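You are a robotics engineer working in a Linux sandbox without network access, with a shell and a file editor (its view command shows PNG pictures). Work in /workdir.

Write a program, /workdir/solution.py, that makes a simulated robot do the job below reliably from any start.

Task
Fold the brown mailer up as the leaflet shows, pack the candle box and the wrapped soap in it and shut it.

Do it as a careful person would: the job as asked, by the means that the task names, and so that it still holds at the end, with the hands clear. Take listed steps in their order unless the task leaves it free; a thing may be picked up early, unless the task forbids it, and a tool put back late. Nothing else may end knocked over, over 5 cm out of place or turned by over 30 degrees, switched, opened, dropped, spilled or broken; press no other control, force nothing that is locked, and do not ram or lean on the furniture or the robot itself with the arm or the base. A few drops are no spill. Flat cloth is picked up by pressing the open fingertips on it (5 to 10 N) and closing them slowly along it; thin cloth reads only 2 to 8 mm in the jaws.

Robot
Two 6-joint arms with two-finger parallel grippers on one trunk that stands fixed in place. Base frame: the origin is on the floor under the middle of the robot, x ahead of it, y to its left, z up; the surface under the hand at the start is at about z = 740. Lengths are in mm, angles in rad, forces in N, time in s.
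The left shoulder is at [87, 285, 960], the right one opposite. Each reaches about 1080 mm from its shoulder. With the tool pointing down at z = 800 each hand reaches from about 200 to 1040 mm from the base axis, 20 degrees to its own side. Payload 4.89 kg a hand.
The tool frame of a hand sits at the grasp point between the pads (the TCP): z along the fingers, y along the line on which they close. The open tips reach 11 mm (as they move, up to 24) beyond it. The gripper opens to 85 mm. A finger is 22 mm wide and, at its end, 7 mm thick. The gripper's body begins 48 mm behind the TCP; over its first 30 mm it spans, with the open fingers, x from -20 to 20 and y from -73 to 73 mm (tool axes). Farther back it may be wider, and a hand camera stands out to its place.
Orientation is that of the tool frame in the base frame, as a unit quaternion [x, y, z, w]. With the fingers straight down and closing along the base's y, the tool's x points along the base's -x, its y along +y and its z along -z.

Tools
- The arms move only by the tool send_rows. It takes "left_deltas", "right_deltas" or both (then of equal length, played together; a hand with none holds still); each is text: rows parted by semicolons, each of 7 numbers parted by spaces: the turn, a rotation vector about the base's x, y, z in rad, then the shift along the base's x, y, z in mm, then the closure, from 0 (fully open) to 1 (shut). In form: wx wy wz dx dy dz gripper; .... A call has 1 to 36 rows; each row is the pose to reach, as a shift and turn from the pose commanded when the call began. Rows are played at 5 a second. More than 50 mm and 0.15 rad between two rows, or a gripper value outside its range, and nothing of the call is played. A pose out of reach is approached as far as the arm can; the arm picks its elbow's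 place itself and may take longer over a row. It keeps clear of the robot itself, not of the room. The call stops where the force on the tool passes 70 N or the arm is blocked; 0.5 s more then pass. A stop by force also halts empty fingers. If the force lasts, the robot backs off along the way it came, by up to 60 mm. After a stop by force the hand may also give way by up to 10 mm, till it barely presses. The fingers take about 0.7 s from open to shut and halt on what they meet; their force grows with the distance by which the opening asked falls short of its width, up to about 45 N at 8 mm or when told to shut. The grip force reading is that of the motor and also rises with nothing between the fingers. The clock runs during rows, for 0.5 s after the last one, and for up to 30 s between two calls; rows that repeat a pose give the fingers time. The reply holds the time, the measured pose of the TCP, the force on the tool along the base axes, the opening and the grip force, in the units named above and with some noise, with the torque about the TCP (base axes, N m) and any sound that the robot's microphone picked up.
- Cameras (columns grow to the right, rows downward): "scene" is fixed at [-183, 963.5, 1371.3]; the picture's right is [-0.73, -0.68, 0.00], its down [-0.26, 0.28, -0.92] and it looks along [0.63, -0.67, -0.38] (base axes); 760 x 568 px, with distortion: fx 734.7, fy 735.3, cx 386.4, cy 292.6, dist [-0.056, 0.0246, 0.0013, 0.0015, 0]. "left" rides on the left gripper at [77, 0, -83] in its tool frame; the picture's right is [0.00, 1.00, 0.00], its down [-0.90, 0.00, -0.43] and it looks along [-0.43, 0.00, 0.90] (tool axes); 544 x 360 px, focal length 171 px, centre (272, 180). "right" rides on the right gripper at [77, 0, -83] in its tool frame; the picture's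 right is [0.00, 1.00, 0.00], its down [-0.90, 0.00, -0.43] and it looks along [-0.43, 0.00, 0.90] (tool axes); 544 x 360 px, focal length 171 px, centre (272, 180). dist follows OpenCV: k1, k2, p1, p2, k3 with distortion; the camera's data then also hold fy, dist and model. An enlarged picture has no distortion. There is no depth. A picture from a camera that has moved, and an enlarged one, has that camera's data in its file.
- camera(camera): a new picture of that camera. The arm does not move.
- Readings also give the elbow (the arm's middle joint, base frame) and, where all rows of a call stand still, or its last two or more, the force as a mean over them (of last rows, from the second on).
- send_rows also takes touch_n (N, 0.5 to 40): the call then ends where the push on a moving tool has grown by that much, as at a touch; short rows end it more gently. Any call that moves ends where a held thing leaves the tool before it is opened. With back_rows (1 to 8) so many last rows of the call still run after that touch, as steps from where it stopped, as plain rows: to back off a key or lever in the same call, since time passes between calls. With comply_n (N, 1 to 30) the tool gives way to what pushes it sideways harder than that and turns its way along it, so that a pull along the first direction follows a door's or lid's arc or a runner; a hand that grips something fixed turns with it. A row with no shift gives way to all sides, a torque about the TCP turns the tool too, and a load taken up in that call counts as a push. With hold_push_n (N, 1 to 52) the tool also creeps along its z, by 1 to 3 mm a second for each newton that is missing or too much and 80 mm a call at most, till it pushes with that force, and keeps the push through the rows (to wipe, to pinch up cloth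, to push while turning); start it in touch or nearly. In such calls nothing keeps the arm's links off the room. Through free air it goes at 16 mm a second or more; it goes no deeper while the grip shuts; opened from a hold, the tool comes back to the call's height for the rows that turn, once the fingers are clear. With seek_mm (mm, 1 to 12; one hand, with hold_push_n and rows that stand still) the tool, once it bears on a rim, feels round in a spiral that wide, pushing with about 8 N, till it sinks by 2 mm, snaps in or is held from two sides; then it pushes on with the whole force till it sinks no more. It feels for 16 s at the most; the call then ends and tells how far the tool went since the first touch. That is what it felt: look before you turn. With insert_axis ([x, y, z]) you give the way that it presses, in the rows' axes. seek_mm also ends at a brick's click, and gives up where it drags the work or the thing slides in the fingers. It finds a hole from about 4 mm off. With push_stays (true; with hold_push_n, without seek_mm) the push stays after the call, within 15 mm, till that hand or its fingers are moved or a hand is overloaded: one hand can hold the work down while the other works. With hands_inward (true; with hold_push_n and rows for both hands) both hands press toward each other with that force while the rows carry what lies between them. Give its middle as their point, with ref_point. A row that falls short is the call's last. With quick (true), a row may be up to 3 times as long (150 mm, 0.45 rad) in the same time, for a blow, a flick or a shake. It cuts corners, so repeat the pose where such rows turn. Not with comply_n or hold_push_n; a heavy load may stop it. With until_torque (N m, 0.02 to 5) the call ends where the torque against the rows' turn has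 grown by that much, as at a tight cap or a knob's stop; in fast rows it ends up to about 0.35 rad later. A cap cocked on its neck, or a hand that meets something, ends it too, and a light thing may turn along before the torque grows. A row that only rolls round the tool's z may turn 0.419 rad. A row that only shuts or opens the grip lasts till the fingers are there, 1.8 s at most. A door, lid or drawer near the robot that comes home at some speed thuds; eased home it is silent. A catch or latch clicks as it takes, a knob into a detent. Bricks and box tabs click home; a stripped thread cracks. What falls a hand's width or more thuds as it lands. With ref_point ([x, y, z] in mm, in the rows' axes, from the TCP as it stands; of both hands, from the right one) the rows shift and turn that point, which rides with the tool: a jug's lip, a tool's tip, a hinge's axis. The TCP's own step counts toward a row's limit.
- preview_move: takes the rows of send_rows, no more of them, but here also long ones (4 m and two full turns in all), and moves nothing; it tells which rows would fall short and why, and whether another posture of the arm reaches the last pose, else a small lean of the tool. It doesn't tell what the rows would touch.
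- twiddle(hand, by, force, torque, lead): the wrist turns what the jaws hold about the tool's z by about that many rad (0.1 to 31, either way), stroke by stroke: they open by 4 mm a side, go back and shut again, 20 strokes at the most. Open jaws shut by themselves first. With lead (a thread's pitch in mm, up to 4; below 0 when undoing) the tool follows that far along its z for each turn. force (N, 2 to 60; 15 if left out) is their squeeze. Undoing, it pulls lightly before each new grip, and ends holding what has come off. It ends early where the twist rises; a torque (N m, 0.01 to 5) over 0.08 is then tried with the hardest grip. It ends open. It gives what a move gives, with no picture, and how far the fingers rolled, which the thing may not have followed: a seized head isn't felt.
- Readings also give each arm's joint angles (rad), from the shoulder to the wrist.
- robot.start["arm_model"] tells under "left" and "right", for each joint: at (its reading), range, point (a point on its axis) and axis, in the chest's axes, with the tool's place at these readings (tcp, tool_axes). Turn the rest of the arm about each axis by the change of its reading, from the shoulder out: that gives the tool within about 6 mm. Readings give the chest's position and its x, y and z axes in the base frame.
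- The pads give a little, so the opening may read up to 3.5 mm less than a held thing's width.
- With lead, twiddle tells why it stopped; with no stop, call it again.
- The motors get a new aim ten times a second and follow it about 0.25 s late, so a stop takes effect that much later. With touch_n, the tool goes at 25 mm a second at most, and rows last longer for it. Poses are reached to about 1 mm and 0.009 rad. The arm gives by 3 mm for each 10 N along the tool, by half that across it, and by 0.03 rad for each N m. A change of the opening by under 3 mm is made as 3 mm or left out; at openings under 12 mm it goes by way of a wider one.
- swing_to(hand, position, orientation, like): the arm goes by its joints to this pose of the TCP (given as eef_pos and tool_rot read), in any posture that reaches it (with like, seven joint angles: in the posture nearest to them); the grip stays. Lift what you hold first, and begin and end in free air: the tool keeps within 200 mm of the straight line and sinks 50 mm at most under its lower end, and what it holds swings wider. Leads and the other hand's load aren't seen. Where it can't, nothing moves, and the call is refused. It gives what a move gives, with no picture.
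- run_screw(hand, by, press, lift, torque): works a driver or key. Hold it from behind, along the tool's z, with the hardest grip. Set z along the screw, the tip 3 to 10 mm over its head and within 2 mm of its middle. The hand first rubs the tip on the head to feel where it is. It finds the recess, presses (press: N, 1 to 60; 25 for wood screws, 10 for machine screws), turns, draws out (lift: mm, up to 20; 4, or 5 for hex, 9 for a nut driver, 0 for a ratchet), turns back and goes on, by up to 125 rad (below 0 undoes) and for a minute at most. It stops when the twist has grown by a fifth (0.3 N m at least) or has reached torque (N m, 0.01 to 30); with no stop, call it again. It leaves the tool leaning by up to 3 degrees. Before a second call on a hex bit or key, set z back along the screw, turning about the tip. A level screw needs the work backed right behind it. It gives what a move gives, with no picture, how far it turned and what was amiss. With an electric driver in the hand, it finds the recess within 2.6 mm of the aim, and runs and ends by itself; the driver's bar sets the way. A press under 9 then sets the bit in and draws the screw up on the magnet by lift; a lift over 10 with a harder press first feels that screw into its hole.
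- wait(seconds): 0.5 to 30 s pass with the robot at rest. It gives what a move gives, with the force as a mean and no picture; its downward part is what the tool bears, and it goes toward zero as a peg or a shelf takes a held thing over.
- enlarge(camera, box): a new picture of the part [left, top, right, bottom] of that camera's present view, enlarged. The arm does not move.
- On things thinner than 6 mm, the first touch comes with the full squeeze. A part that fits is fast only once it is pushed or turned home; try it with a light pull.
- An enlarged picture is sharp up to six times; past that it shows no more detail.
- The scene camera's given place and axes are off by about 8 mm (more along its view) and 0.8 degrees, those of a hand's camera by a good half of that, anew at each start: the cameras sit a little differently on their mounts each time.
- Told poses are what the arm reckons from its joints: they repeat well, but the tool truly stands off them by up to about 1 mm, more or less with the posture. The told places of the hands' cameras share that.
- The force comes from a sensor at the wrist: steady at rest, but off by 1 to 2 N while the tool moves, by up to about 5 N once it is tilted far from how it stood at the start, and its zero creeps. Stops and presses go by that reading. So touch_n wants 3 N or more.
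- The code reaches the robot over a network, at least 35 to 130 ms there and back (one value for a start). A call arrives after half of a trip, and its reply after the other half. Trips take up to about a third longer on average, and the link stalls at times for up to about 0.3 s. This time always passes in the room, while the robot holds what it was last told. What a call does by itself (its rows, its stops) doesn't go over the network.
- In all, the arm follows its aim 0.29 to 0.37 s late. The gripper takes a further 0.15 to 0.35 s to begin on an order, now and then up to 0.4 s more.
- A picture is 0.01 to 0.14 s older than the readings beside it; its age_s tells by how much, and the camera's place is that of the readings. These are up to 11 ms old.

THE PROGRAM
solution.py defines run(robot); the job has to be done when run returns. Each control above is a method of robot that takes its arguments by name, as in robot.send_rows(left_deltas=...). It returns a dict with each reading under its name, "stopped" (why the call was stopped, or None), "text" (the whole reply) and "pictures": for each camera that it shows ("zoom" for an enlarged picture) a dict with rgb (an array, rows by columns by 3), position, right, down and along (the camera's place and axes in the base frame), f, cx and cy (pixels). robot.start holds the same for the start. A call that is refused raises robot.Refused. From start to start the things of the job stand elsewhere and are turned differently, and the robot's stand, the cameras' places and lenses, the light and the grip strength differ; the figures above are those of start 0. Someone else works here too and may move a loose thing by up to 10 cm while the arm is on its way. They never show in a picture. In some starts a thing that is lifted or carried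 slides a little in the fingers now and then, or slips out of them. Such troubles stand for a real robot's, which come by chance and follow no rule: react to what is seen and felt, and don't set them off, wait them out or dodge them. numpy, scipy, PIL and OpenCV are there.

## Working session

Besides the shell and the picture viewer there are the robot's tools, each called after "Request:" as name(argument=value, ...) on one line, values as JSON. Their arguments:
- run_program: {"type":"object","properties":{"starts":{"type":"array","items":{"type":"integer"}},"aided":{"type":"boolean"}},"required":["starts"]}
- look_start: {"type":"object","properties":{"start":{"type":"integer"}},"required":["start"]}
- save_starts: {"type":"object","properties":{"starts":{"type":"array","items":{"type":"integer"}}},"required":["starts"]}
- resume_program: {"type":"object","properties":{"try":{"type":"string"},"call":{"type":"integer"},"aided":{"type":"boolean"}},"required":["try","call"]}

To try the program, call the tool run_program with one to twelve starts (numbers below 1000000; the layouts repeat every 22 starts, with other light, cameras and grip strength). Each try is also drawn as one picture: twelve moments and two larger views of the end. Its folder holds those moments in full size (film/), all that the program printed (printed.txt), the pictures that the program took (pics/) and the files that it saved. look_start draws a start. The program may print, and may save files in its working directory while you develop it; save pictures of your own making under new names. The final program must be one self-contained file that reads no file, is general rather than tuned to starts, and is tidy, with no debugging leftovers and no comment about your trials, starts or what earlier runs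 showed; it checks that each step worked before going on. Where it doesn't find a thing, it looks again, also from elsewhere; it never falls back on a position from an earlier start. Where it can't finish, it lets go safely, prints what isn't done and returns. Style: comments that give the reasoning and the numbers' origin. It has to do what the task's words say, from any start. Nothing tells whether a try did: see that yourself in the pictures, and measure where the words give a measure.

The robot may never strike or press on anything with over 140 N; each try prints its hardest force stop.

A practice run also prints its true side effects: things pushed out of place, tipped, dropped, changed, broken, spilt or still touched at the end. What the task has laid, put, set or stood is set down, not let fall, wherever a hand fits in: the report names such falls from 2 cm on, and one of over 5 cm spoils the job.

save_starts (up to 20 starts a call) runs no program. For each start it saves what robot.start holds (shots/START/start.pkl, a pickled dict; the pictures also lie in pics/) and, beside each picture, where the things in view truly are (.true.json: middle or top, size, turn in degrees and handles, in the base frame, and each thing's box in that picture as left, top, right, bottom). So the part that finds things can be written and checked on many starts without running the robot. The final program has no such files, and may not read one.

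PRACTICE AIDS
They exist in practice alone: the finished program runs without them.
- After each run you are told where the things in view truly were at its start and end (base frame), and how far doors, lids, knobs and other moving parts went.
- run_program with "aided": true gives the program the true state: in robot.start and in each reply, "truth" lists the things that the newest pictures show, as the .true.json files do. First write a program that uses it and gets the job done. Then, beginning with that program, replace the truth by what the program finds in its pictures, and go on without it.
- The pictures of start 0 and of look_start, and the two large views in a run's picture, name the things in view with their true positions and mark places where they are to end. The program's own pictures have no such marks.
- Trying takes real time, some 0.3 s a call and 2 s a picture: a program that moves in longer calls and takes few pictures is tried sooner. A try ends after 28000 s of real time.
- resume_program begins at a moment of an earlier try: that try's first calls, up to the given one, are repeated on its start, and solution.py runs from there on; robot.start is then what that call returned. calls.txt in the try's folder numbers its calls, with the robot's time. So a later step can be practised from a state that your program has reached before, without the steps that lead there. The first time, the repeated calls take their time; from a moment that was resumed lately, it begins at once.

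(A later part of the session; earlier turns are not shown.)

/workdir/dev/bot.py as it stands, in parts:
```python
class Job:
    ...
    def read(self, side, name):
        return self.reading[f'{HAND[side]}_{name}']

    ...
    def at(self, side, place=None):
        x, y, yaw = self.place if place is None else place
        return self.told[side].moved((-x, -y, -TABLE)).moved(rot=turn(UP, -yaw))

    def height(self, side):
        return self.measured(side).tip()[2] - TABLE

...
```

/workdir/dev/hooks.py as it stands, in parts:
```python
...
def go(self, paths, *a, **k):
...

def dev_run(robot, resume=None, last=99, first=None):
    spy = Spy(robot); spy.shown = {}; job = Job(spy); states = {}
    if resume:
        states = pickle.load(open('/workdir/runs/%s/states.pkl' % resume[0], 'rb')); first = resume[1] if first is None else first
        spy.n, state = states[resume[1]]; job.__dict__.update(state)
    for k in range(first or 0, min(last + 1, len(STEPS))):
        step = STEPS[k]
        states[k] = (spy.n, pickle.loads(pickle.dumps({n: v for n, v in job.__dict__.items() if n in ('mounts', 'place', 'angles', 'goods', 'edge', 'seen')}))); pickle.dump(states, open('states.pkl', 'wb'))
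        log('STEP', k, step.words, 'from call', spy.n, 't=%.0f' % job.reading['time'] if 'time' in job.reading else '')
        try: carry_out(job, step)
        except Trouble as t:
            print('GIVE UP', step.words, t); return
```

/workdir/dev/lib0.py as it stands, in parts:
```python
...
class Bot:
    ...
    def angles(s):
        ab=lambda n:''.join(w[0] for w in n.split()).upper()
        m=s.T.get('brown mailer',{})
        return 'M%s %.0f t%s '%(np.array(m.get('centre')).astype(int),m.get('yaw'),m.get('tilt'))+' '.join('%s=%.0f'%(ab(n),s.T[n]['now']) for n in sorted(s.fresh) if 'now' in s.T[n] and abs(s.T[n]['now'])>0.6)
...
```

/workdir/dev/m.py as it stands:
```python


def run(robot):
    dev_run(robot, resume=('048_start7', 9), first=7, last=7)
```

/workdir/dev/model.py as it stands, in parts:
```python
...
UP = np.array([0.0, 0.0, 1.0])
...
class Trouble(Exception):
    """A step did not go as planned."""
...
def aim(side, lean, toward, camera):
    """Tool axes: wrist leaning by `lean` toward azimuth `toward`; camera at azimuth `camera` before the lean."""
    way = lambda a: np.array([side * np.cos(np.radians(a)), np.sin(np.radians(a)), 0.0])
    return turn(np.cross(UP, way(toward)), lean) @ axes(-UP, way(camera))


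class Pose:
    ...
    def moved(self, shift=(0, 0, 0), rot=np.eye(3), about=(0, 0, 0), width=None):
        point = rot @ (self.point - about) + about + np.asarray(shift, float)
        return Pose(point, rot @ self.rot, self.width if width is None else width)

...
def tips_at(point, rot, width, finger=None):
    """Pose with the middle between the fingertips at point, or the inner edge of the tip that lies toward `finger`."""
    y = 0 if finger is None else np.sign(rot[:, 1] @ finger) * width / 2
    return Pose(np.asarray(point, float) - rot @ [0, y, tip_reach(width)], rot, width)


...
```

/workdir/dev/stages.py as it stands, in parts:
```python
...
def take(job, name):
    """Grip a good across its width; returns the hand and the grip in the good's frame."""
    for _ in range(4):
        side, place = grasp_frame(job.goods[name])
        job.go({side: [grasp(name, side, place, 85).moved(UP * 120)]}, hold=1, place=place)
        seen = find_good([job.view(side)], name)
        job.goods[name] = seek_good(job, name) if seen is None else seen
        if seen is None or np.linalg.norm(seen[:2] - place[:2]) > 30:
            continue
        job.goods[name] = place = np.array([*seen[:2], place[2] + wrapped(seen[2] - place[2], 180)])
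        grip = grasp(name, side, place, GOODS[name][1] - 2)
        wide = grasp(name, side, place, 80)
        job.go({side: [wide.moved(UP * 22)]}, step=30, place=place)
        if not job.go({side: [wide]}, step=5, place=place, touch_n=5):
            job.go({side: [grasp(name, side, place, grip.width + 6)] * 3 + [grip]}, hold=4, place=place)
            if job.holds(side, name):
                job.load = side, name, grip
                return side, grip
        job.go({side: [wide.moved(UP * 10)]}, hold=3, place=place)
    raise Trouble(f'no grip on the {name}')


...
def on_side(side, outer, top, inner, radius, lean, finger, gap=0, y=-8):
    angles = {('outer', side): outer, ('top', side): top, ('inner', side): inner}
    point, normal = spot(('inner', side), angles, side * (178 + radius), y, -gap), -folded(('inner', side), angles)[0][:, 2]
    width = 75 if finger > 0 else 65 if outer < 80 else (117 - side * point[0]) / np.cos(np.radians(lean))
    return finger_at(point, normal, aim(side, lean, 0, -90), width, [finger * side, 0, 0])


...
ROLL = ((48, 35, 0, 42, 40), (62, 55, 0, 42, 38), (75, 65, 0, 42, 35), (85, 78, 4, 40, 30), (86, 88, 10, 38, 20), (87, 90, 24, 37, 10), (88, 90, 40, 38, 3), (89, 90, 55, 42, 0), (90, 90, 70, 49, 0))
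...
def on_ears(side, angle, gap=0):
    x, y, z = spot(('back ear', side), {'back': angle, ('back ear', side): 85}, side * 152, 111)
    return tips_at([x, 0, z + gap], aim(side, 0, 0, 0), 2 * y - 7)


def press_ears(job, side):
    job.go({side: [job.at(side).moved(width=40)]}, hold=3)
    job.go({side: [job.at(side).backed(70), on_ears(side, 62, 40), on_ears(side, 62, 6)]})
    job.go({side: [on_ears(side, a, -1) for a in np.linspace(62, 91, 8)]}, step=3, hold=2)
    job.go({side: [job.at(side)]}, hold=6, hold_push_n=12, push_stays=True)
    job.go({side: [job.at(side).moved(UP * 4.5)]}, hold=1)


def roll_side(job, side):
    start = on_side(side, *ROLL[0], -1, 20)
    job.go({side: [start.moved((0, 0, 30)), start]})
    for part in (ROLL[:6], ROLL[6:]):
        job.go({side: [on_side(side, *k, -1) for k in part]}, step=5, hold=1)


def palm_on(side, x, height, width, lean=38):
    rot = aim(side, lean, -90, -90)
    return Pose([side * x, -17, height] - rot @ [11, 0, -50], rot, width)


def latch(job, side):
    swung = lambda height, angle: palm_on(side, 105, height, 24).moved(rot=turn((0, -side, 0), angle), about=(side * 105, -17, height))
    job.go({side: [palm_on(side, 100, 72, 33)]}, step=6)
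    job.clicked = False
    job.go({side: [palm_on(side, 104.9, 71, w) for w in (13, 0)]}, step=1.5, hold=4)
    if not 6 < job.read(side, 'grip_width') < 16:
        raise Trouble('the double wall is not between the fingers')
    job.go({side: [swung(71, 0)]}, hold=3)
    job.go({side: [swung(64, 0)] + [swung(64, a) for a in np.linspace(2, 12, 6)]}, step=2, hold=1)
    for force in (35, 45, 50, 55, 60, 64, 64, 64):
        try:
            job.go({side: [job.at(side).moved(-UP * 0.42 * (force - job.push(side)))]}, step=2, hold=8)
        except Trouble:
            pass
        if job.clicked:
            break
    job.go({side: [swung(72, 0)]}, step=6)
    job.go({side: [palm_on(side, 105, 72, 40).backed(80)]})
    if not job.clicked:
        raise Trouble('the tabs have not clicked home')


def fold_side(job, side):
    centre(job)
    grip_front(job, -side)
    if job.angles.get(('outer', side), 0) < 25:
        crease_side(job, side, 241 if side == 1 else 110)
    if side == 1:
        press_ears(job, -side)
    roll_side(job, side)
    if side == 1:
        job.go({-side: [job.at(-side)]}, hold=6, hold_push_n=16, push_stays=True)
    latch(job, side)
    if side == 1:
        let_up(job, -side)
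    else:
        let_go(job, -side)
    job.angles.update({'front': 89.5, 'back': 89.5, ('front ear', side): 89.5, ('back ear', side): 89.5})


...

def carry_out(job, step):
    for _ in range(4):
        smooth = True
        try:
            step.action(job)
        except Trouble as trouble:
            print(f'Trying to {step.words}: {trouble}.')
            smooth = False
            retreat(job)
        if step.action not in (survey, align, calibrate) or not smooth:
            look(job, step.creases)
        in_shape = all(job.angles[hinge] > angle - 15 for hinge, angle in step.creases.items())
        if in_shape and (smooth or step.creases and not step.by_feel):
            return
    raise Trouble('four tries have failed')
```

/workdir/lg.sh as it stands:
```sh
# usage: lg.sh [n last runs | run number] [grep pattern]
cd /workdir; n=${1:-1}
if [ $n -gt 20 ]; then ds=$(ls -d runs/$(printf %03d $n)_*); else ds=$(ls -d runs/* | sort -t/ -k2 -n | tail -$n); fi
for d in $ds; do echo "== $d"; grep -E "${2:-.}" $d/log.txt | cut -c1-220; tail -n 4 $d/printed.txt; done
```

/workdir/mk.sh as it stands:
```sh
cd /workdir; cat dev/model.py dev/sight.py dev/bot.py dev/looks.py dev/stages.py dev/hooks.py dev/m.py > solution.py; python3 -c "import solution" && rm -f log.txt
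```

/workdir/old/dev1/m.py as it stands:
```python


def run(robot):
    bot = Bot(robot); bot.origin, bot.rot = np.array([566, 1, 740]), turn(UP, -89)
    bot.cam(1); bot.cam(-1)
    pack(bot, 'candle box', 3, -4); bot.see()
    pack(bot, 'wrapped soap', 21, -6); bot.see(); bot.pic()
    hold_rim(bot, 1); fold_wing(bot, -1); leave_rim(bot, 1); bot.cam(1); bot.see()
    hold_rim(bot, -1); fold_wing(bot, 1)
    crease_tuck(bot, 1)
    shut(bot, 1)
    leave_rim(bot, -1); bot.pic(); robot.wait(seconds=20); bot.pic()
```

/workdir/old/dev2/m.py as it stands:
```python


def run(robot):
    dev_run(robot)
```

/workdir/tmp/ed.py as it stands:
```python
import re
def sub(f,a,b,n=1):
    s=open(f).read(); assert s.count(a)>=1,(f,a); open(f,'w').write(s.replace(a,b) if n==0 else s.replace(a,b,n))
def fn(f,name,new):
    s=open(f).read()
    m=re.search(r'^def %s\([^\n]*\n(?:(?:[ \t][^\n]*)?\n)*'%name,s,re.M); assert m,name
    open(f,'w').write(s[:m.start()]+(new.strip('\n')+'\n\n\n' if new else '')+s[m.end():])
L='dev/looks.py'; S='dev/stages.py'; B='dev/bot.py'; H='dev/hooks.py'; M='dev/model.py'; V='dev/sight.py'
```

Request:
resume_program(try="048_start7", call=126, aided=true)

```text
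start 7: the program ran to its end; ended at 581 s after 119 calls; force stops 2, the hardest at 81 N; side effects: none; picture: runs/050_start7/film.png
truly, at the start (base frame, mm): brown mailer middle [655.0, -25.0, 741.0], turned 3.0 degrees; candle box middle [717.0, 411.0, 749.0], turned -152.0 degrees; brown mailer inside top [655.0, -21.0, 743.0], turned 3.0 degrees; wrapped soap middle [703.0, -387.0, 750.0], turned -78.0 degrees; brown mailer left lid wing middle [524.0, 153.0, 741.0], turned to 0.0 degrees (shut 90.0, open 0.0); brown mailer lid middle [644.0, 159.0, 741.0], turned to -0.0 degrees (shut 90.0, open 0.0); brown mailer left back ear middle [518.0, 59.0, 741.0], turned to 0.0 degrees (shut 90.0, open 0.0); brown mailer tuck flap middle [639.0, 247.0, 741.0], turned to -0.0 degrees (shut 90.0, open 0.0); brown mailer back wall middle [650.0, 68.0, 741.0], turned to -0.0 degrees (shut 90.0, open 0.0); brown mailer left outer wall middle [516.0, -33.0, 741.0], turned to -0.0 degrees (shut 90.0, open 0.0); brown mailer left wall top middle [481.0, -35.0, 741.0], turned to -0.0 degrees (shut 90.0, open 0.0); brown mailer left inner wall middle [447.0, -37.0, 741.0], turned to -0.0 degrees (shut 90.0, open 0.0); brown mailer right lid wing middle [765.0, 167.0, 741.0], turned to 0.0 degrees (shut 90.0, open 0.0); brown mailer front wall middle [661.0, -117.0, 741.0], turned to 0.0 degrees (shut 90.0, open 0.0); brown mailer left front ear middle [529.0, -124.0, 741.0], turned to -0.0 degrees (shut 90.0, open 0.0); brown mailer right back ear middle [782.0, 75.0, 741.0], turned to 0.0 degrees (shut 90.0, open 0.0)
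truly, at the end (base frame, mm): brown mailer middle [641.0, 32.0, 741.0], turned -93.0 degrees; candle box middle [717.0, 411.0, 749.0], turned -152.0 degrees; brown mailer inside top [645.0, 32.0, 743.0], turned -93.0 degrees; wrapped soap middle [606.0, -404.0, 750.0], turned -78.0 degrees; brown mailer left lid wing middle [737.0, 148.0, 862.0], turned to -1.4 degrees (shut 90.0, open 0.0); brown mailer left inner wall middle [652.0, 241.0, 743.0], turned to 0.4 degrees (shut 90.0, open 0.0); brown mailer left front ear middle [604.0, 149.0, 777.0], turned to 70.2 degrees (shut 90.0, open 0.0); brown mailer left wall top middle [651.0, 207.0, 742.0], turned to 0.2 degrees (shut 90.0, open 0.0); brown mailer right wall top middle [632.0, -117.0, 792.0], turned to 46.5 degrees (shut 90.0, open 0.0); brown mailer right lid wing middle [723.0, -93.0, 862.0], turned to 0.7 degrees (shut 90.0, open 0.0); brown mailer left outer wall middle [649.0, 172.0, 742.0], turned to 0.5 degrees (shut 90.0, open 0.0); brown mailer right inner wall middle [634.0, -88.0, 806.0], turned to 64.4 degrees (shut 90.0, open 0.0); brown mailer left back ear middle [688.0, 138.0, 777.0], turned to 84.1 degrees (shut 90.0, open 0.0); brown mailer right outer wall middle [634.0, -97.0, 765.0], turned to 48.5 degrees (shut 90.0, open 0.0); brown mailer right front ear middle [592.0, -74.0, 777.0], turned to 81.4 degrees (shut 90.0, open 0.0); brown mailer right back ear middle [676.0, -79.0, 777.0], turned to 80.2 degrees (shut 90.0, open 0.0)
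truly, parts that move: brown mailer left lid wing turns from 90 (shut) to 0 (open) degrees: 0 at the start, -2.8 to 0.7 on the way, -1.4 at the end; brown mailer lid turns from 90 (shut) to 0 (open) degrees: -0 at the start, -6.6 to 0.6 on the way, -0.7 at the end; brown mailer left back ear turns from 90 (shut) to 0 (open) degrees: 0 at the start, 0 to 86.2 on the way, 84.1 at the end; brown mailer tuck flap turns from 90 (shut) to 0 (open) degrees: -0 at the start, -0 to 1.2 on the way, 1.1 at the end; brown mailer back wall turns from 90 (shut) to 0 (open) degrees: -0 at the start, -0 to 92.2 on the way, 77.3 at the end; brown mailer left outer wall turns from 90 (shut) to 0 (open) degrees: -0 at the start, -0 to 4 on the way, 0.5 at the end; brown mailer left wall top turns from 90 (shut) to 0 (open) degrees: -0 at the start, -0.3 to 1.1 on the way, 0.2 at the end; brown mailer left inner wall turns from 90 (shut) to 0 (open) degrees: -0 at the start, -0 to 1.2 on the way, 0.4 at the end
Trying to roll and latch the right wall: the tabs have not clicked home.
Trying to roll and latch the right wall: the tabs have not clicked home.
Trying to roll and latch the right wall: stopped in row 5 (right hand): the force on the tool passed its limit at 81 N (the readings are from after the stop); the commanded pose is now the measured one.
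Trying to roll and latch the right wall: stopped in row 5 (right hand): the force on the tool passed its limit at 81 N (the readings are from after the stop); the commanded pose is now the measured one.
GIVE UP roll and latch the right wall four tries have failed
```

```bash
cd /workdir; sh lg.sh 1 'press_ears|roll_side|latch|fold_side|>>|LOOK|TROUBLE' | cut -c1-150
```

```text
== runs/050_start7
STEP 7 roll and latch the right wall from call 126 t=290
  press_ears:1 #136 l[-46 -61 40] F[0 -0 -1] w40 g0 (-1) d[-3 0 0] F=76 Rfe=84
  press_ears:2 #137 l[-109 -1 70] F[-0 -1 0] w80 g0 (-0) d[-3 0 0] 
  press_ears:3 #138 l[-109 1 51] F[0 -1 4] w20 g0 (-1) d[-3 0 0] Rfe=86
  press_ears:4 #139 l[-109 1 48] F[-0 -3 12] w22 g0 (-1) d[-3 0 0] Ro=45 Rfe=88 Rbe=87
  press_ears:5 #140 l[-109 1 49] F[0 -1 4] w21 g0 (-1) d[-3 0 0] 
  roll_side:2 #141 r[210 -8 73] F[-1 -1 -1] w65 g0 (6) d[-3 0 0] F=91 B=90
  roll_side:4 #142 r[93 -8 50] F[-2 -0 2] w47 g1 (6) d[-3 0 0] Rt=99 Ri=11 Ro=90 Rbe=90
  roll_side:4 #143 r[100 -8 20] F[-2 -1 3] w33 g2 (5) d[-2 0 0] Ri=61
  fold_side:9 #144 l[-108 2 49] F[-0 -2 16] w22 g0 (3) d[-2 0 0] 
  latch:2 #145 r[100 37 21] F[-3 -4 1] w33 g1 (15) d[1 7 3] Ri=64 Lbe=83 Lfe=79 Lw=-3 B=91
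  latch:4 #146 r[105 37 23] F[2 -8 8] w10 g45 (15) d[0 7 3] Ri=111 Rt=69
  latch:7 #147 r[105 38 20] F[-1 -2 -1] w24 g0 (15) d[0 7 2] Ri=102
  latch:8 #148 r[112 38 19] F[-7 -2 9] w25 g6 (16) d[4 8 2] Ri=106 Lfe=75 Lbe=81
  latch:11 #149 r[113 37 18] F[-4 -4 32] w26 g6 (16) d[4 8 2] 
  latch:11 #150 r[113 37 17] F[-4 -4 42] w26 g6 (16) d[4 8 2] 
  latch:11 #151 r[113 37 17] F[-3 -4 49] w26 g5 (15) d[4 8 2] 
  latch:11 #152 r[113 36 16] F[-3 -3 55] w26 g5 (15) d[4 8 2] 
  latch:11 #153 r[113 36 16] F[-3 -3 60] w26 g4 (15) d[4 8 2] 
  latch:11 #154 r[113 36 16] F[-2 -3 62] w26 g5 (15) d[4 8 2] 
  latch:11 #155 r[112 36 16] F[-1 -5 65] w26 g5 (17) d[4 8 2] 
  latch:11 #156 r[112 36 16] F[-0 -5 63] w26 g4 (17) d[4 8 2] 
  latch:16 #158 r[105 39 20] F[-0 -2 0] w24 g0 (16) d[4 8 2] 
  latch:17 #159 r[105 -12 84] F[-1 -2 -0] w40 g0 (16) d[4 8 2] 
TROUBLE Trying to roll and latch the right wall: the tabs have not clicked home.
  LOOK look 638.2 -1.6 -88.3 err 1.2 0.4 -0.3 F=81/90 L=-1/-2 Rbe=85/90 Lbe=86/81 Rfe=83/90 Lfe=90/74 B=91/91 Ro=91/90 Rt=100/70 Ri=85/107
  press_ears:1 #170 l[-46 -61 37] F[0 -1 -0] w40 g0 (-0) d[-1 -0 0] 
  press_ears:2 #171 l[-109 1 73] F[0 -1 0] w80 g0 (0) d[-1 -0 -1] B=83
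  press_ears:3 #172 l[-108 1 51] F[-0 -2 5] w20 g0 (0) d[-1 -0 -1] B=89
  press_ears:4 #173 l[-109 1 49] F[0 -2 11] w20 g0 (0) d[-1 -0 -1] B=90 L=-4
  press_ears:5 #174 l[-109 1 50] F[1 -1 4] w20 g0 (0) d[-1 -0 -1] Lfe=74
  roll_side:2 #175 r[209 -7 71] F[-1 -1 -1] w65 g0 (5) d[-1 -0 -1] 
  roll_side:4 #176 r[93 -6 49] F[-0 -1 -0] w47 g0 (5) d[-1 -0 -1] 
  roll_side:4 #177 r[99 -6 19] F[-0 -1 0] w33 g0 (5) d[-1 -0 -1] 
  fold_side:9 #178 l[-109 2 49] F[-0 -2 15] w21 g0 (-0) d[-1 -0 -1] 
  latch:2 #179 r[100 38 21] F[-0 -2 -1] w33 g0 (16) d[-1 -0 -1] 
  latch:4 #180 r[105 39 20] F[2 -1 2] w9 g35 (16) d[-1 -0 -1] Ri=111
  latch:7 #181 r[105 38 20] F[-3 -1 2] w24 g0 (16) d[-1 -0 -1] Ri=102
  latch:8 #182 r[111 37 20] F[-9 -2 14] w25 g5 (15) d[0 -0 -1] Ri=109
  latch:11 #183 r[112 37 19] F[-8 -4 32] w25 g4 (15) d[0 -0 -1] 
  latch:11 #184 r[112 37 18] F[-8 -3 44] w25 g3 (17) d[0 -0 -1] 
  latch:11 #185 r[111 37 18] F[-6 -4 49] w25 g3 (16) d[0 -0 -1] 
  latch:11 #186 r[111 37 17] F[-6 -4 53] w24 g2 (16) d[0 -0 -1] 
  latch:11 #187 r[111 37 17] F[-6 -4 58] w24 g2 (16) d[0 -0 -1] 
  latch:11 #188 r[111 36 17] F[-6 -4 65] w24 g2 (16) d[0 1 -1] 
  latch:11 #189 r[111 36 17] F[-6 -4 63] w24 g2 (16) d[0 1 -1] 
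  latch:11 #190 r[111 36 17] F[-6 -3 65] w24 g2 (16) d[0 1 -1] 
  latch:16 #191 r[105 38 20] F[-0 -1 -0] w24 g0 (16) d[0 1 -1] 
  latch:17 #192 r[104 -12 84] F[-0 -1 -1] w40 g0 (15) d[0 1 -1] 
TROUBLE Trying to roll and latch the right wall: the tabs have not clicked home.
  LOOK look 640.6 -1.8 -88.5 err 1.6 0.2 0.5 F=90/91 L=-1/-2 Rbe=85/90 Lbe=84/80 Rfe=83/90 Lfe=90/71 B=89/90 Ro=91/90 Rt=100/70 Ri=85/109
  press_ears:1 #203 l[-45 -62 40] F[-0 0 -1] w40 g0 (-0) d[1 -1 -0] F=78 Rfe=84
  press_ears:2 #204 l[-109 -0 71] F[-0 -0 -0] w80 g0 (-0) d[1 -1 -0] Rt=52
  press_ears:3 #205 l[-109 0 51] F[0 -2 4] w20 g0 (-0) d[1 0 -0] B=89 Rbe=86
  press_ears:4 #206 l[-108 1 47] F[0 -2 13] w21 g0 (-0) d[1 0 -0] B=92 L=-7 Rbe=88
  press_ears:5 #207 l[-108 1 48] F[-0 -2 4] w21 g0 (-0) d[1 1 -0] 
  roll_side:2 #208 r[209 -7 72] F[-1 -2 -1] w65 g0 (5) d[1 3 -0] Ro=51
  roll_side:4 #209 r[90 -6 65] F[-3 -5 32] w50 g11 (-0) d[-33 9 -2] Ri=70 Rt=43 Ro=54 Rfe=90 Lbe=82 F=76 B=76
      >> stopped in row 5 (right hand): the force on the tool passed its limit at 81 N (the readings are from after the stop); the commanded pose is n
  roll_side:4 #210 r[85 -4 66] F[0 -2 3] w40 g1 (0) d[-28 13 -5] Ri=66 Rt=47 Rfe=79 Ro=48 Rbe=78
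TROUBLE Trying to roll and latch the right wall: stopped in row 5 (right hand): the force on the tool passed its limit at 81 N (the readings are from 
  LOOK look 653.4 27.8 -93.7 err 0.4 0.8 0.3 F=75/76 L=-0/-1 Rbe=85/82 Lbe=85/82 Rfe=82/83 Lfe=90/71 B=76/76 Ro=50/50 Rt=55/47 Ri=58/64
  LOOK look 630.0 3.0 -89.8 err 1.0 -0.0 0.2 F=76/76 L=-1/-1 Rbe=86/82 Lbe=85/82 Rfe=82/84 Lfe=90/71 B=70/71 Ro=49/50 Rt=55/47 Ri=56/64
  press_ears:1 #230 l[-46 -62 40] F[-0 1 -1] w40 g0 (-0) d[-1 -0 -0] F=76 Rfe=84
  press_ears:2 #231 l[-109 0 71] F[-0 -0 0] w80 g0 (0) d[-1 -0 -0] 
  press_ears:3 #232 l[-109 0 48] F[-0 -2 6] w21 g0 (-0) d[-1 1 -0] Lfe=70 B=92 L=-5 Rbe=88
  press_ears:4 #233 l[-109 1 45] F[1 -2 8] w22 g1 (-0) d[-1 1 -0] 
  press_ears:5 #234 l[-109 -0 47] F[-0 -1 2] w21 g0 (-0) d[-2 4 -0] L=-2
  roll_side:2 #235 r[212 -8 72] F[-1 -1 -0] w65 g0 (2) d[-2 6 -1] 
  roll_side:4 #237 r[90 -6 65] F[-5 -3 36] w50 g12 (0) d[-30 10 -2] Ri=70 Rt=44 Ro=56 Rfe=96 Lbe=84 Rbe=95 B=76
      >> stopped in row 5 (right hand): the force on the tool passed its limit at 81 N (the readings are from after the stop); the commanded pose is n
  roll_side:4 #238 r[86 -4 67] F[0 0 5] w40 g0 (0) d[-29 11 -3] Rfe=80 Ro=48 Rbe=78
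TROUBLE Trying to roll and latch the right wall: stopped in row 5 (right hand): the force on the tool passed its limit at 81 N (the readings are from 
  LOOK look 641.9 32.7 -93.2 err 0.9 0.7 -0.2 F=75/76 L=-0/-1 Rbe=85/80 Lbe=86/84 Rfe=82/81 Lfe=90/70 B=77/77 Ro=48/48 Rt=55/46 Ri=56/64
TROUBLE GIVE UP roll and latch the right wall four tries have failed
Trying to roll and latch the right wall: the tabs have not clicked home.
Trying to roll and latch the right wall: stopped in row 5 (right hand): the force on the tool passed its limit at 81 N (the readings are from after th
Trying to roll and latch the right wall: stopped in row 5 (right hand): the force on the tool passed its limit at 81 N (the readings are from after th
GIVE UP roll and latch the right wall four tries have failed
```

```bash
cd /workdir && python3 - <<'E'
exec(open('tmp/ed.py').read())
sub(S,"""    if side == 1:
        job.go({-side: [job.at(-side)]}, hold=6, hold_push_n=16, push_stays=True)
""","")
fn(S,'roll_side','''
def roll_side(job, side):
    if job.angles.get(('inner', side), 0) < 35:
        start = on_side(side, *ROLL[0], -1, 20)
        job.go({side: [start.moved((0, 0, 30)), start] + [on_side(side, *k, -1) for k in ROLL[:4]]}, step=8)
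    else:
        beside = lambda x, z: tips_at([side * x, -8, z], aim(side, 35, 0, -90), 85, -UP)
        job.go({side: [beside(175, 100), beside(175, 42), beside(116, 42)]}, step=10)
    job.go({side: [on_side(side, *k, -1) for k in ROLL[4:]]}, step=5, hold=1)
''')
sub(S,"""    job.go({side: [palm_on(side, 100, 72, 33)]}, step=6)
    job.clicked = False
    job.go({side: [palm_on(side, 104.9, 71, w) for w in (13, 0)]}, step=1.5, hold=4)
    if not 6 < job.read(side, 'grip_width') < 16:
        raise Trouble('the double wall is not between the fingers')
    job.go({side: [swung(71, 0)]}, hold=3)
""","""    upright = lambda width: tips_at([side * 104.9, -8, 20], aim(side, 0, 0, -90), width)
    job.clicked = False
    for pose in (upright, partial(palm_on, side, 104.9, 71)):
        job.go({side: [pose(24)]}, step=6)
        job.go({side: [pose(13), pose(0)]}, step=1.5, hold=4)
        if not 6 < job.read(side, 'grip_width') < 16:
            raise Trouble('the double wall is not between the fingers')
        job.go({side: [pose(24)]}, hold=3)
""")
E
sh mk.sh
```

```text
(no output)
```

Request:
resume_program(try="048_start7", call=126, aided=true)

```text
start 7: the program ran to its end; ended at 363 s after 31 calls; force stops 0; side effects: none; picture: runs/051_start7/film.png
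truly, at the start (base frame, mm): brown mailer middle [655.0, -25.0, 741.0], turned 3.0 degrees; candle box middle [717.0, 411.0, 749.0], turned -152.0 degrees; brown mailer inside top [655.0, -21.0, 743.0], turned 3.0 degrees; wrapped soap middle [703.0, -387.0, 750.0], turned -78.0 degrees; brown mailer left lid wing middle [524.0, 153.0, 741.0], turned to 0.0 degrees (shut 90.0, open 0.0); brown mailer lid middle [644.0, 159.0, 741.0], turned to -0.0 degrees (shut 90.0, open 0.0); brown mailer left back ear middle [518.0, 59.0, 741.0], turned to 0.0 degrees (shut 90.0, open 0.0); brown mailer tuck flap middle [639.0, 247.0, 741.0], turned to -0.0 degrees (shut 90.0, open 0.0); brown mailer back wall middle [650.0, 68.0, 741.0], turned to -0.0 degrees (shut 90.0, open 0.0); brown mailer left outer wall middle [516.0, -33.0, 741.0], turned to -0.0 degrees (shut 90.0, open 0.0); brown mailer left wall top middle [481.0, -35.0, 741.0], turned to -0.0 degrees (shut 90.0, open 0.0); brown mailer left inner wall middle [447.0, -37.0, 741.0], turned to -0.0 degrees (shut 90.0, open 0.0); brown mailer right lid wing middle [765.0, 167.0, 741.0], turned to 0.0 degrees (shut 90.0, open 0.0); brown mailer front wall middle [661.0, -117.0, 741.0], turned to 0.0 degrees (shut 90.0, open 0.0); brown mailer left front ear middle [529.0, -124.0, 741.0], turned to -0.0 degrees (shut 90.0, open 0.0); brown mailer right back ear middle [782.0, 75.0, 741.0], turned to 0.0 degrees (shut 90.0, open 0.0)
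truly, at the end (base frame, mm): brown mailer middle [630.0, 1.0, 741.0], turned -91.0 degrees; candle box middle [717.0, 411.0, 749.0], turned -152.0 degrees; brown mailer inside top [634.0, 1.0, 743.0], turned -91.0 degrees; wrapped soap middle [606.0, -404.0, 750.0], turned -78.0 degrees; brown mailer right lid wing middle [691.0, -120.0, 865.0], turned to 0.8 degrees (shut 90.0, open 0.0); brown mailer left lid wing middle [695.0, 120.0, 865.0], turned to -0.7 degrees (shut 90.0, open 0.0); brown mailer left inner wall middle [632.0, 210.0, 742.0], turned to 0.2 degrees (shut 90.0, open 0.0); brown mailer right wall top middle [628.0, -104.0, 804.0], turned to 94.4 degrees (shut 90.0, open 0.0); brown mailer left wall top middle [632.0, 176.0, 742.0], turned to -0.3 degrees (shut 90.0, open 0.0); brown mailer left front ear middle [597.0, 112.0, 771.0], turned to 77.4 degrees (shut 90.0, open 0.0); brown mailer right outer wall middle [628.0, -108.0, 773.0], turned to 89.6 degrees (shut 90.0, open 0.0); brown mailer right inner wall middle [628.0, -101.0, 773.0], turned to 84.9 degrees (shut 90.0, open 0.0); brown mailer left outer wall middle [631.0, 141.0, 742.0], turned to 0.1 degrees (shut 90.0, open 0.0); brown mailer right back ear middle [662.0, -105.0, 772.0], turned to 89.5 degrees (shut 90.0, open 0.0); brown mailer left back ear middle [665.0, 108.0, 772.0], turned to 84.1 degrees (shut 90.0, open 0.0); brown mailer tuck flap middle [695.0, 0.0, 952.0], turned to 1.2 degrees (shut 90.0, open 0.0)
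truly, parts that move: brown mailer left lid wing turns from 90 (shut) to 0 (open) degrees: 0 at the start, -0.7 to 0.7 on the way, -0.7 at the end; brown mailer lid turns from 90 (shut) to 0 (open) degrees: -0 at the start, -1.5 to 0.6 on the way, -1.5 at the end; brown mailer left back ear turns from 90 (shut) to 0 (open) degrees: 0 at the start, 0 to 86.5 on the way, 84.1 at the end; brown mailer tuck flap turns from 90 (shut) to 0 (open) degrees: -0 at the start, -0 to 1.2 on the way, 1.2 at the end; brown mailer back wall turns from 90 (shut) to 0 (open) degrees: -0 at the start, -0 to 90.1 on the way, 89.8 at the end; brown mailer left outer wall turns from 90 (shut) to 0 (open) degrees: -0 at the start, -0 to 4 on the way, 0.1 at the end; brown mailer left wall top turns from 90 (shut) to 0 (open) degrees: -0 at the start, -0.3 to -0 on the way, -0.3 at the end; brown mailer left inner wall turns from 90 (shut) to 0 (open) degrees: -0 at the start, -0 to 0.3 on the way, 0.2 at the end
```

```bash
cd /workdir; sh lg.sh 1 'press_ears:[45]|roll_side|latch|fold_side|>>|LOOK|TROUBLE' | cut -c1-150 | head -50
```

```text
== runs/051_start7
STEP 7 roll and latch the right wall from call 126 t=290
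  press_ears:4 #139 l[-109 1 50] F[0 -2 11] w20 g0 (-1) d[-3 0 0] Rfe=87 Rbe=87
  press_ears:5 #140 l[-110 1 51] F[-1 -0 5] w19 g0 (-1) d[-3 0 0] 
  roll_side:3 #141 r[94 -8 64] F[1 -1 1] w56 g0 (6) d[-3 0 0] Rt=62 Ri=11 Ro=90 Rfe=90 Rbe=90
  roll_side:7 #142 r[100 -7 20] F[-3 0 2] w34 g2 (6) d[-2 0 0] Ri=61 Rt=99 F=89
  latch:5 #143 r[104 -8 20] F[-2 0 1] w25 g1 (5) d[5 0 -1] Ri=65 Rt=97 Lfe=77 Lbe=82
  latch:6 #144 r[106 -7 22] F[4 -1 5] w9 g46 (5) d[1 1 0] Ri=109 Rt=71 F=91
  latch:9 #145 r[105 -7 20] F[-0 -1 -0] w24 g0 (5) d[1 1 0] Ri=101 Rt=78
  latch:5 #146 r[105 38 19] F[-1 -2 -0] w24 g0 (5) d[1 1 0] B=90
      >> heard: click, click
  latch:6 #147 r[106 38 19] F[1 -0 -1] w9 g47 (5) d[0 1 0] Rt=80 Lfe=79 Lbe=84
  latch:9 #148 r[105 37 19] F[0 -2 -0] w24 g0 (5) d[0 0 -1] Ri=99
  latch:10 #149 r[114 37 18] F[-4 -3 8] w25 g3 (4) d[1 1 -1] Rt=82
  latch:13 #150 r[113 37 16] F[-3 -5 29] w24 g2 (4) d[1 1 -1] Ri=86 Rt=94
  latch:18 #151 r[105 38 21] F[-0 -2 -0] w24 g0 (4) d[1 1 -1] 
  latch:19 #152 r[104 -13 84] F[0 -2 -1] w40 g0 (4) d[1 1 -1] 
  LOOK look 630.7 1.4 -90.6 err 0.7 0.4 0.4 F=90/91 L=-1/-2 Rbe=90/90 Lbe=88/84 Rfe=90/90 Lfe=90/77 B=90/90 Ro=91/90 Rt=100/94 Ri=85/85
```

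```bash
cd /workdir && grep -B2 -A2 "LOOK look 630.0 3.0" runs/050_start7/log.txt | cut -c1-140; python3 - <<'E'
exec(open('tmp/ed.py').read())
sub(S,"for force in (35, 45, 50, 55, 60, 64, 64, 64):","for force in (35, 48, 56, 62, 64, 64):")
sub(S,"        if job.clicked:\n            break","        if job.clicked and force > 35:\n            break")
sub(H,"first=None):","first=None, patch=None):")
sub(H,"job.__dict__.update(state)\n","job.__dict__.update(state)\n        if patch: patch(job)\n")
open('dev/m.py','w').write('''

def run(robot):
    def patch(job):
        job.place = np.array([630.0, 3.0, -89.8]); job.angles.update({('outer', 1): 49, ('top', 1): 55, ('inner', 1): 56, 'front': 76, 'back': 70})
    dev_run(robot, resume=('048_start7', 9), first=7, last=8, patch=patch)
''')
E
sh mk.sh
```

```text
  let_go:3 #223 l[-83 -61 119] F[0 0 -1] w40 g0 (-0) d[-3 1 0] 
  look:4 #224 r[292 -30 210] F[-0 -1 -0] w85 g0 | l[-290 -30 211] F[-0 -1 -0] w85 g0 d[-3 1 0] 
  LOOK look 630.0 3.0 -89.8 err 1.0 -0.0 0.2 F=76/76 L=-1/-1 Rbe=86/82 Lbe=85/82 Rfe=82/84 Lfe=90/71 B=70/71 Ro=49/50 Rt=55/47 Ri=56/64
  grip_front:2 #227 l[-45 -67 38] F[-0 0 0] w59 g0 (-0) d[-0 -1 -0] 
  grip_front:3 #228 l[-46 -62 39] F[1 -0 1] w3 g42 (-0) d[-2 -1 -0] F=90 Rfe=87
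```

Request:
resume_program(try="050_start7", call=226, aided=true)

```text
start 7: the program ran to its end; ended at 751 s after 93 calls; force stops 2, the hardest at 81 N; side effects: none; picture: runs/052_start7/film.png
truly, at the start (base frame, mm): brown mailer middle [655.0, -25.0, 741.0], turned 3.0 degrees; candle box middle [717.0, 411.0, 749.0], turned -152.0 degrees; brown mailer inside top [655.0, -21.0, 743.0], turned 3.0 degrees; wrapped soap middle [703.0, -387.0, 750.0], turned -78.0 degrees; brown mailer left lid wing middle [524.0, 153.0, 741.0], turned to 0.0 degrees (shut 90.0, open 0.0); brown mailer lid middle [644.0, 159.0, 741.0], turned to -0.0 degrees (shut 90.0, open 0.0); brown mailer left back ear middle [518.0, 59.0, 741.0], turned to 0.0 degrees (shut 90.0, open 0.0); brown mailer tuck flap middle [639.0, 247.0, 741.0], turned to -0.0 degrees (shut 90.0, open 0.0); brown mailer back wall middle [650.0, 68.0, 741.0], turned to -0.0 degrees (shut 90.0, open 0.0); brown mailer left outer wall middle [516.0, -33.0, 741.0], turned to -0.0 degrees (shut 90.0, open 0.0); brown mailer left wall top middle [481.0, -35.0, 741.0], turned to -0.0 degrees (shut 90.0, open 0.0); brown mailer left inner wall middle [447.0, -37.0, 741.0], turned to -0.0 degrees (shut 90.0, open 0.0); brown mailer right lid wing middle [765.0, 167.0, 741.0], turned to 0.0 degrees (shut 90.0, open 0.0); brown mailer front wall middle [661.0, -117.0, 741.0], turned to 0.0 degrees (shut 90.0, open 0.0); brown mailer left front ear middle [529.0, -124.0, 741.0], turned to -0.0 degrees (shut 90.0, open 0.0); brown mailer right back ear middle [782.0, 75.0, 741.0], turned to 0.0 degrees (shut 90.0, open 0.0)
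truly, at the end (base frame, mm): brown mailer middle [635.0, 69.0, 741.0], turned -90.0 degrees; candle box middle [717.0, 411.0, 749.0], turned -152.0 degrees; brown mailer inside top [639.0, 69.0, 743.0], turned -90.0 degrees; wrapped soap middle [606.0, -404.0, 750.0], turned -78.0 degrees; brown mailer left front ear middle [591.0, 185.0, 777.0], turned to 65.9 degrees (shut 90.0, open 0.0); brown mailer left lid wing middle [751.0, 189.0, 853.0], turned to -1.3 degrees (shut 90.0, open 0.0); brown mailer left inner wall middle [636.0, 278.0, 744.0], turned to 0.3 degrees (shut 90.0, open 0.0); brown mailer left wall top middle [636.0, 244.0, 743.0], turned to 0.1 degrees (shut 90.0, open 0.0); brown mailer left back ear middle [687.0, 183.0, 780.0], turned to 68.7 degrees (shut 90.0, open 0.0); brown mailer left outer wall middle [636.0, 209.0, 742.0], turned to 1.3 degrees (shut 90.0, open 0.0); brown mailer right inner wall middle [634.0, -98.0, 807.0], turned to 45.1 degrees (shut 90.0, open 0.0); brown mailer right wall top middle [634.0, -98.0, 773.0], turned to 20.9 degrees (shut 90.0, open 0.0); brown mailer lid middle [750.0, 68.0, 852.0], turned to -0.6 degrees (shut 90.0, open 0.0); brown mailer front wall middle [566.0, 69.0, 772.0], turned to 75.4 degrees (shut 90.0, open 0.0); brown mailer tuck flap middle [788.0, 68.0, 932.0], turned to 1.0 degrees (shut 90.0, open 0.0); brown mailer right lid wing middle [750.0, -52.0, 853.0], turned to -1.3 degrees (shut 90.0, open 0.0)
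truly, parts that move: brown mailer left lid wing turns from 90 (shut) to 0 (open) degrees: 0 at the start, -2.8 to 0.7 on the way, -1.3 at the end; brown mailer lid turns from 90 (shut) to 0 (open) degrees: -0 at the start, -6.6 to 0.6 on the way, -0.6 at the end; brown mailer left back ear turns from 90 (shut) to 0 (open) degrees: 0 at the start, 0 to 89.1 on the way, 68.7 at the end; brown mailer tuck flap turns from 90 (shut) to 0 (open) degrees: -0 at the start, -0 to 1.2 on the way, 1 at the end; brown mailer back wall turns from 90 (shut) to 0 (open) degrees: -0 at the start, -0 to 92.2 on the way, 64.7 at the end; brown mailer left outer wall turns from 90 (shut) to 0 (open) degrees: -0 at the start, -0 to 16.3 on the way, 1.3 at the end; brown mailer left wall top turns from 90 (shut) to 0 (open) degrees: -0 at the start, -0.3 to 4.8 on the way, 0.1 at the end; brown mailer left inner wall turns from 90 (shut) to 0 (open) degrees: -0 at the start, -0 to 4.2 on the way, 0.3 at the end
Trying to roll and latch the right wall: stopped in row 13 (right hand): the force on the tool passed its limit at 72 N (the readings are from after the stop); the commanded pose is now the measured one.
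Trying to roll and latch the right wall: the double wall is not between the fingers.
Trying to roll and latch the right wall: the double wall is not between the fingers.
Trying to roll and latch the right wall: the double wall is not between the fingers.
GIVE UP roll and latch the right wall four tries have failed
```

```bash
cd /workdir; sh lg.sh 1 'STEP|press_ears:[45]|roll_side|latch|fold_side|>>|LOOK|TROUBLE' | cut -c1-150 | head -60
```

```text
== runs/052_start7
STEP 7 roll and latch the right wall from call 126 t=537
  press_ears:4 #133 l[-109 1 45] F[0 -1 11] w21 g1 (-0) d[-2 5 -1] B=92 L=-2 Rbe=88
  press_ears:5 #134 l[-109 -0 46] F[1 -1 5] w21 g0 (-0) d[-2 5 -1] 
  roll_side:6 #135 r[81 -8 67] F[2 -1 0] w85 g0 (6) d[-6 5 -1] Ri=59 Rt=47 Ro=72 Lbe=84 Rw=-2
      >> stopped in row 13 (right hand): the force on the tool passed its limit at 72 N (the readings are from after the stop); the commanded pose is 
  roll_side:7 #136 r[90 -2 55] F[2 -1 4] w42 g29 (2) d[3 8 -0] Ri=111 Rt=-2 Lfe=65 Ro=91 Rfe=108 Rbe=114 F=79
TROUBLE Trying to roll and latch the right wall: stopped in row 13 (right hand): the force on the tool passed its limit at 72 N (the readings are from
  LOOK look 643.7 12.1 -91.2 err 0.7 0.1 -0.2 F=75/76 L=1/-1 Rbe=85/84 Lbe=90/86 Rfe=82/84 Lfe=90/65 B=76/77 Ro=52/52 Rt=10/30 Ri=85/65
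  press_ears:4 #151 l[-109 1 45] F[-0 -1 13] w21 g0 (0) d[-2 5 -2] B=92 Rbe=88
  press_ears:5 #152 l[-109 0 45] F[-0 -2 4] w20 g0 (-0) d[-2 5 -2] 
  roll_side:6 #153 r[82 -9 67] F[1 -1 -0] w85 g0 (4) d[-3 6 -2] Rt=27 Ro=74
  roll_side:7 #154 r[93 -6 45] F[-16 -6 43] w60 g46 (2) d[12 4 -1] Ri=112 Rt=-4 Ro=89 Rfe=150 Lfe=51 Lbe=66 F=92
  latch:5 #155 r[98 -5 44] F[-15 -1 37] w60 g47 (1) d[17 5 -1] Lfe=45 Lbe=64
  latch:6 #156 r[99 -5 44] F[-13 -1 38] w60 g46 (1) d[17 5 -1] 
TROUBLE Trying to roll and latch the right wall: the double wall is not between the fingers.
  LOOK look 634.3 -95.4 -90.5 err 1.3 0.6 0.5 F=75/76 L=0/-1 Rbe=83/82 Lbe=87/51 Rfe=82/82 Lfe=90/65 B=71/72 Ro=51/50 Rt=-6/12 Ri=84/67
  LOOK look 629.5 1.2 -90.3 err 1.5 0.2 -0.3 F=75/76 L=-1/-1 Rbe=82/82 Lbe=83/68 Rfe=81/84 Lfe=89/65 B=68/68 Ro=50/49 Rt=-5/12 Ri=84/67
  press_ears:4 #179 l[-109 0 16] F[-0 -0 -0] w20 g0 (-0) d[-2 -1 0] 
  press_ears:5 #180 l[-110 0 20] F[-0 -1 -1] w20 g0 (-0) d[-2 -1 0] 
  roll_side:6 #181 r[81 -8 66] F[-0 -1 -1] w85 g0 (-0) d[-23 2 -2] Ro=54
  roll_side:7 #182 r[100 -9 20] F[0 -0 1] w33 g0 (-0) d[-58 -4 0] Ri=72 Rt=27 Ro=19 Rfe=76
  latch:5 #183 r[105 -9 20] F[0 0 0] w24 g0 (-1) d[-59 -3 0] Ri=70 Rt=23 Ro=17
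  latch:6 #184 r[105 -9 20] F[1 -0 1] w4 g8 (-0) d[-69 -3 0] Ri=57 Rt=20 Ro=15
TROUBLE Trying to roll and latch the right wall: the double wall is not between the fingers.
  LOOK look 628.5 70.5 -90.3 err 1.5 0.5 -0.3 F=74/75 L=0/-1 Rbe=80/82 Lbe=76/68 Rfe=80/76 Lfe=89/66 B=66/66 Ro=31/28 Rt=-13/18 Ri=86/57
  LOOK look 629.1 3.0 -89.9 err 1.1 -0.0 0.1 F=75/76 L=-0/-1 Rbe=81/82 Lbe=73/68 Rfe=79/81 Lfe=89/66 B=64/65 Ro=31/28 Rt=-13/18 Ri=86/57
  press_ears:4 #207 l[-109 -0 15] F[0 0 -0] w21 g0 (-0) d[-3 -1 -0] 
  press_ears:5 #208 l[-109 -0 18] F[1 -0 -0] w21 g0 (-0) d[-3 -1 -0] 
  roll_side:6 #209 r[81 -8 66] F[0 -1 -0] w85 g1 (-0) d[-50 13 -3] Ri=64 Rt=23 B=64
  roll_side:7 #210 r[100 -8 19] F[0 0 1] w33 g0 (-1) d[-55 14 -3] Ri=68 Ro=24
  latch:5 #211 r[105 -8 20] F[0 -0 1] w24 g0 (-1) d[-56 14 -3] Ri=64 Rt=20
  latch:6 #212 r[104 -9 20] F[0 -0 2] w4 g43 (-0) d[-66 6 -0] Ri=23 Rt=53 Ro=16
TROUBLE Trying to roll and latch the right wall: the double wall is not between the fingers.
  LOOK look 636.1 68.8 -90.2 err 1.1 -0.2 -0.2 F=75/75 L=1/-1 Rbe=81/82 Lbe=72/69 Rfe=79/84 Lfe=89/66 B=64/65 Ro=32/28 Rt=-24/21 Ri=86/45
TROUBLE GIVE UP roll and latch the right wall four tries have failed
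Trying to roll and latch the right wall: the double wall is not between the fingers.
Trying to roll and latch the right wall: the double wall is not between the fingers.
Trying to roll and latch the right wall: the double wall is not between the fingers.
GIVE UP roll and latch the right wall four tries have failed
```

```bash
cd /workdir && python3 - <<'E'
exec(open('tmp/ed.py').read())
fn(S,'roll_side','''
def raise_side(job, side):
    if job.angles.get(('inner', side), 0) < 35:
        start = on_side(side, *ROLL[0], -1, 20)
        job.go({side: [start.moved((0, 0, 30)), start] + [on_side(side, *k, -1) for k in ROLL[:4]]}, step=8)
    else:
        beside = lambda x, z: tips_at([side * x, -8, z], aim(side, 35, 0, -90), 55, -UP)
        job.go({side: [beside(175, 100), beside(175, 45), beside(115, 45)]}, step=8)
''')
sub(S,"""    job.go({side: [job.at(side).moved(UP * 4.5)]}, hold=1)
""","""    if job.height(side) < 42:
        raise Trouble('the fingers have missed the ears')
""")
sub(S,"('back ear', side): 85}, side * 152, 111)","('back ear', side): 82}, side * 152, 111)")
sub(S,"""    roll_side(job, side)
""","""    raise_side(job, side)
    if side == 1:
        job.go({-side: [job.at(-side).moved(UP * 4.5)]}, hold=1)
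    job.go({side: [on_side(side, *k, -1) for k in ROLL[4:]]}, step=5, hold=1)
""")
sub(S,"""    for pose in (upright, partial(palm_on, side, 104.9, 71)):
        job.go({side: [pose(24)]}, step=6)
        job.go({side: [pose(13), pose(0)]}, step=1.5, hold=4)
        if not 6 < job.read(side, 'grip_width') < 16:
            raise Trouble('the double wall is not between the fingers')
        job.go({side: [pose(24)]}, hold=3)
""","""    job.go({side: [upright(30).moved((-side * 8, 0, 0))]}, step=3)
    squeeze(job, side, upright)
    job.go({side: [swung(71, 0)]}, step=6)
    squeeze(job, side, partial(palm_on, side, 104.9, 71))
""")
sub(S,"def latch(job, side):","""def squeeze(job, side, pose):
    job.go({side: [pose(13), pose(0)]}, step=1.5, hold=4)
    if not 6 < job.read(side, 'grip_width') < 16:
        raise Trouble('the double wall is not between the fingers')
    job.go({side: [pose(24)]}, hold=3)


def latch(job, side):""")
open('dev/m.py','w').write('''

def run(robot):
    def patch(job):
        job.place = np.array([630.0, 3.0, -89.8]); job.angles.update({('outer', 1): 49, ('top', 1): 55, ('inner', 1): 56, 'front': 76, 'back': 70})
    dev_run(robot, resume=('048_start7', 9), first=7, last=7, patch=patch)
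''')
sub(S,"    for _ in range(4):\n        smooth","    for _ in range(TRIES):\n        smooth")
sub(S,"def carry_out(","TRIES = 4\n\n\ndef carry_out(")
s=open('dev/m.py').read(); open('dev/m.py','w').write('\nTRIES = 1'+s)
E
sh mk.sh
```

```text
(no output)
```

Request:
resume_program(try="050_start7", call=226, aided=true)

```text
start 7: the program ran to its end; ended at 580 s after 18 calls; force stops 1, the hardest at 73 N; side effects: none; picture: runs/053_start7/film.png
truly, at the start (base frame, mm): brown mailer middle [655.0, -25.0, 741.0], turned 3.0 degrees; candle box middle [717.0, 411.0, 749.0], turned -152.0 degrees; brown mailer inside top [655.0, -21.0, 743.0], turned 3.0 degrees; wrapped soap middle [703.0, -387.0, 750.0], turned -78.0 degrees; brown mailer left lid wing middle [524.0, 153.0, 741.0], turned to 0.0 degrees (shut 90.0, open 0.0); brown mailer lid middle [644.0, 159.0, 741.0], turned to -0.0 degrees (shut 90.0, open 0.0); brown mailer left back ear middle [518.0, 59.0, 741.0], turned to 0.0 degrees (shut 90.0, open 0.0); brown mailer tuck flap middle [639.0, 247.0, 741.0], turned to -0.0 degrees (shut 90.0, open 0.0); brown mailer back wall middle [650.0, 68.0, 741.0], turned to -0.0 degrees (shut 90.0, open 0.0); brown mailer left outer wall middle [516.0, -33.0, 741.0], turned to -0.0 degrees (shut 90.0, open 0.0); brown mailer left wall top middle [481.0, -35.0, 741.0], turned to -0.0 degrees (shut 90.0, open 0.0); brown mailer left inner wall middle [447.0, -37.0, 741.0], turned to -0.0 degrees (shut 90.0, open 0.0); brown mailer right lid wing middle [765.0, 167.0, 741.0], turned to 0.0 degrees (shut 90.0, open 0.0); brown mailer front wall middle [661.0, -117.0, 741.0], turned to 0.0 degrees (shut 90.0, open 0.0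); brown mailer left front ear middle [529.0, -124.0, 741.0], turned to -0.0 degrees (shut 90.0, open 0.0); brown mailer right back ear middle [782.0, 75.0, 741.0], turned to 0.0 degrees (shut 90.0, open 0.0)
truly, at the end (base frame, mm): brown mailer middle [635.0, 19.0, 741.0], turned -91.0 degrees; candle box middle [717.0, 411.0, 749.0], turned -152.0 degrees; brown mailer inside top [639.0, 19.0, 743.0], turned -91.0 degrees; wrapped soap middle [606.0, -404.0, 750.0], turned -78.0 degrees; brown mailer left lid wing middle [733.0, 138.0, 860.0], turned to -1.4 degrees (shut 90.0, open 0.0); brown mailer left inner wall middle [637.0, 228.0, 743.0], turned to 0.7 degrees (shut 90.0, open 0.0); brown mailer right wall top middle [633.0, -129.0, 795.0], turned to 32.8 degrees (shut 90.0, open 0.0); brown mailer right inner wall middle [633.0, -102.0, 814.0], turned to 64.3 degrees (shut 90.0, open 0.0); brown mailer left front ear middle [591.0, 136.0, 777.0], turned to 65.2 degrees (shut 90.0, open 0.0); brown mailer left wall top middle [637.0, 194.0, 742.0], turned to 0.6 degrees (shut 90.0, open 0.0); brown mailer right lid wing middle [730.0, -103.0, 860.0], turned to -1.4 degrees (shut 90.0, open 0.0); brown mailer left outer wall middle [636.0, 159.0, 742.0], turned to 0.6 degrees (shut 90.0, open 0.0); brown mailer left back ear middle [679.0, 125.0, 778.0], turned to 85.5 degrees (shut 90.0, open 0.0); brown mailer right outer wall middle [633.0, -109.0, 766.0], turned to 52.0 degrees (shut 90.0, open 0.0); brown mailer right front ear middle [591.0, -88.0, 777.0], turned to 84.0 degrees (shut 90.0, open 0.0); brown mailer right back ear middle [677.0, -89.0, 778.0], turned to 84.4 degrees (shut 90.0, open 0.0)
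truly, parts that move: brown mailer left lid wing turns from 90 (shut) to 0 (open) degrees: 0 at the start, -1.4 to 0 on the way, -1.4 at the end; brown mailer lid turns from 90 (shut) to 0 (open) degrees: -0 at the start, -3.7 to -0 on the way, -1 at the end; brown mailer left back ear turns from 90 (shut) to 0 (open) degrees: 0 at the start, 0 to 85.7 on the way, 85.5 at the end; brown mailer tuck flap turns from 90 (shut) to 0 (open) degrees: -0 at the start, -0 to 1.1 on the way, 1.1 at the end; brown mailer back wall turns from 90 (shut) to 0 (open) degrees: -0 at the start, -0 to 92.2 on the way, 74.2 at the end; brown mailer left outer wall turns from 90 (shut) to 0 (open) degrees: -0 at the start, -0 to 0.6 on the way, 0.6 at the end; brown mailer left wall top turns from 90 (shut) to 0 (open) degrees: -0 at the start, -0 to 0.8 on the way, 0.6 at the end; brown mailer left inner wall turns from 90 (shut) to 0 (open) degrees: -0 at the start, -0 to 0.9 on the way, 0.7 at the end
Trying to roll and latch the right wall: stopped in row 12 (right hand): the force on the tool passed its limit at 73 N (the readings are from after the stop); the commanded pose is now the measured one.
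GIVE UP roll and latch the right wall four tries have failed
```

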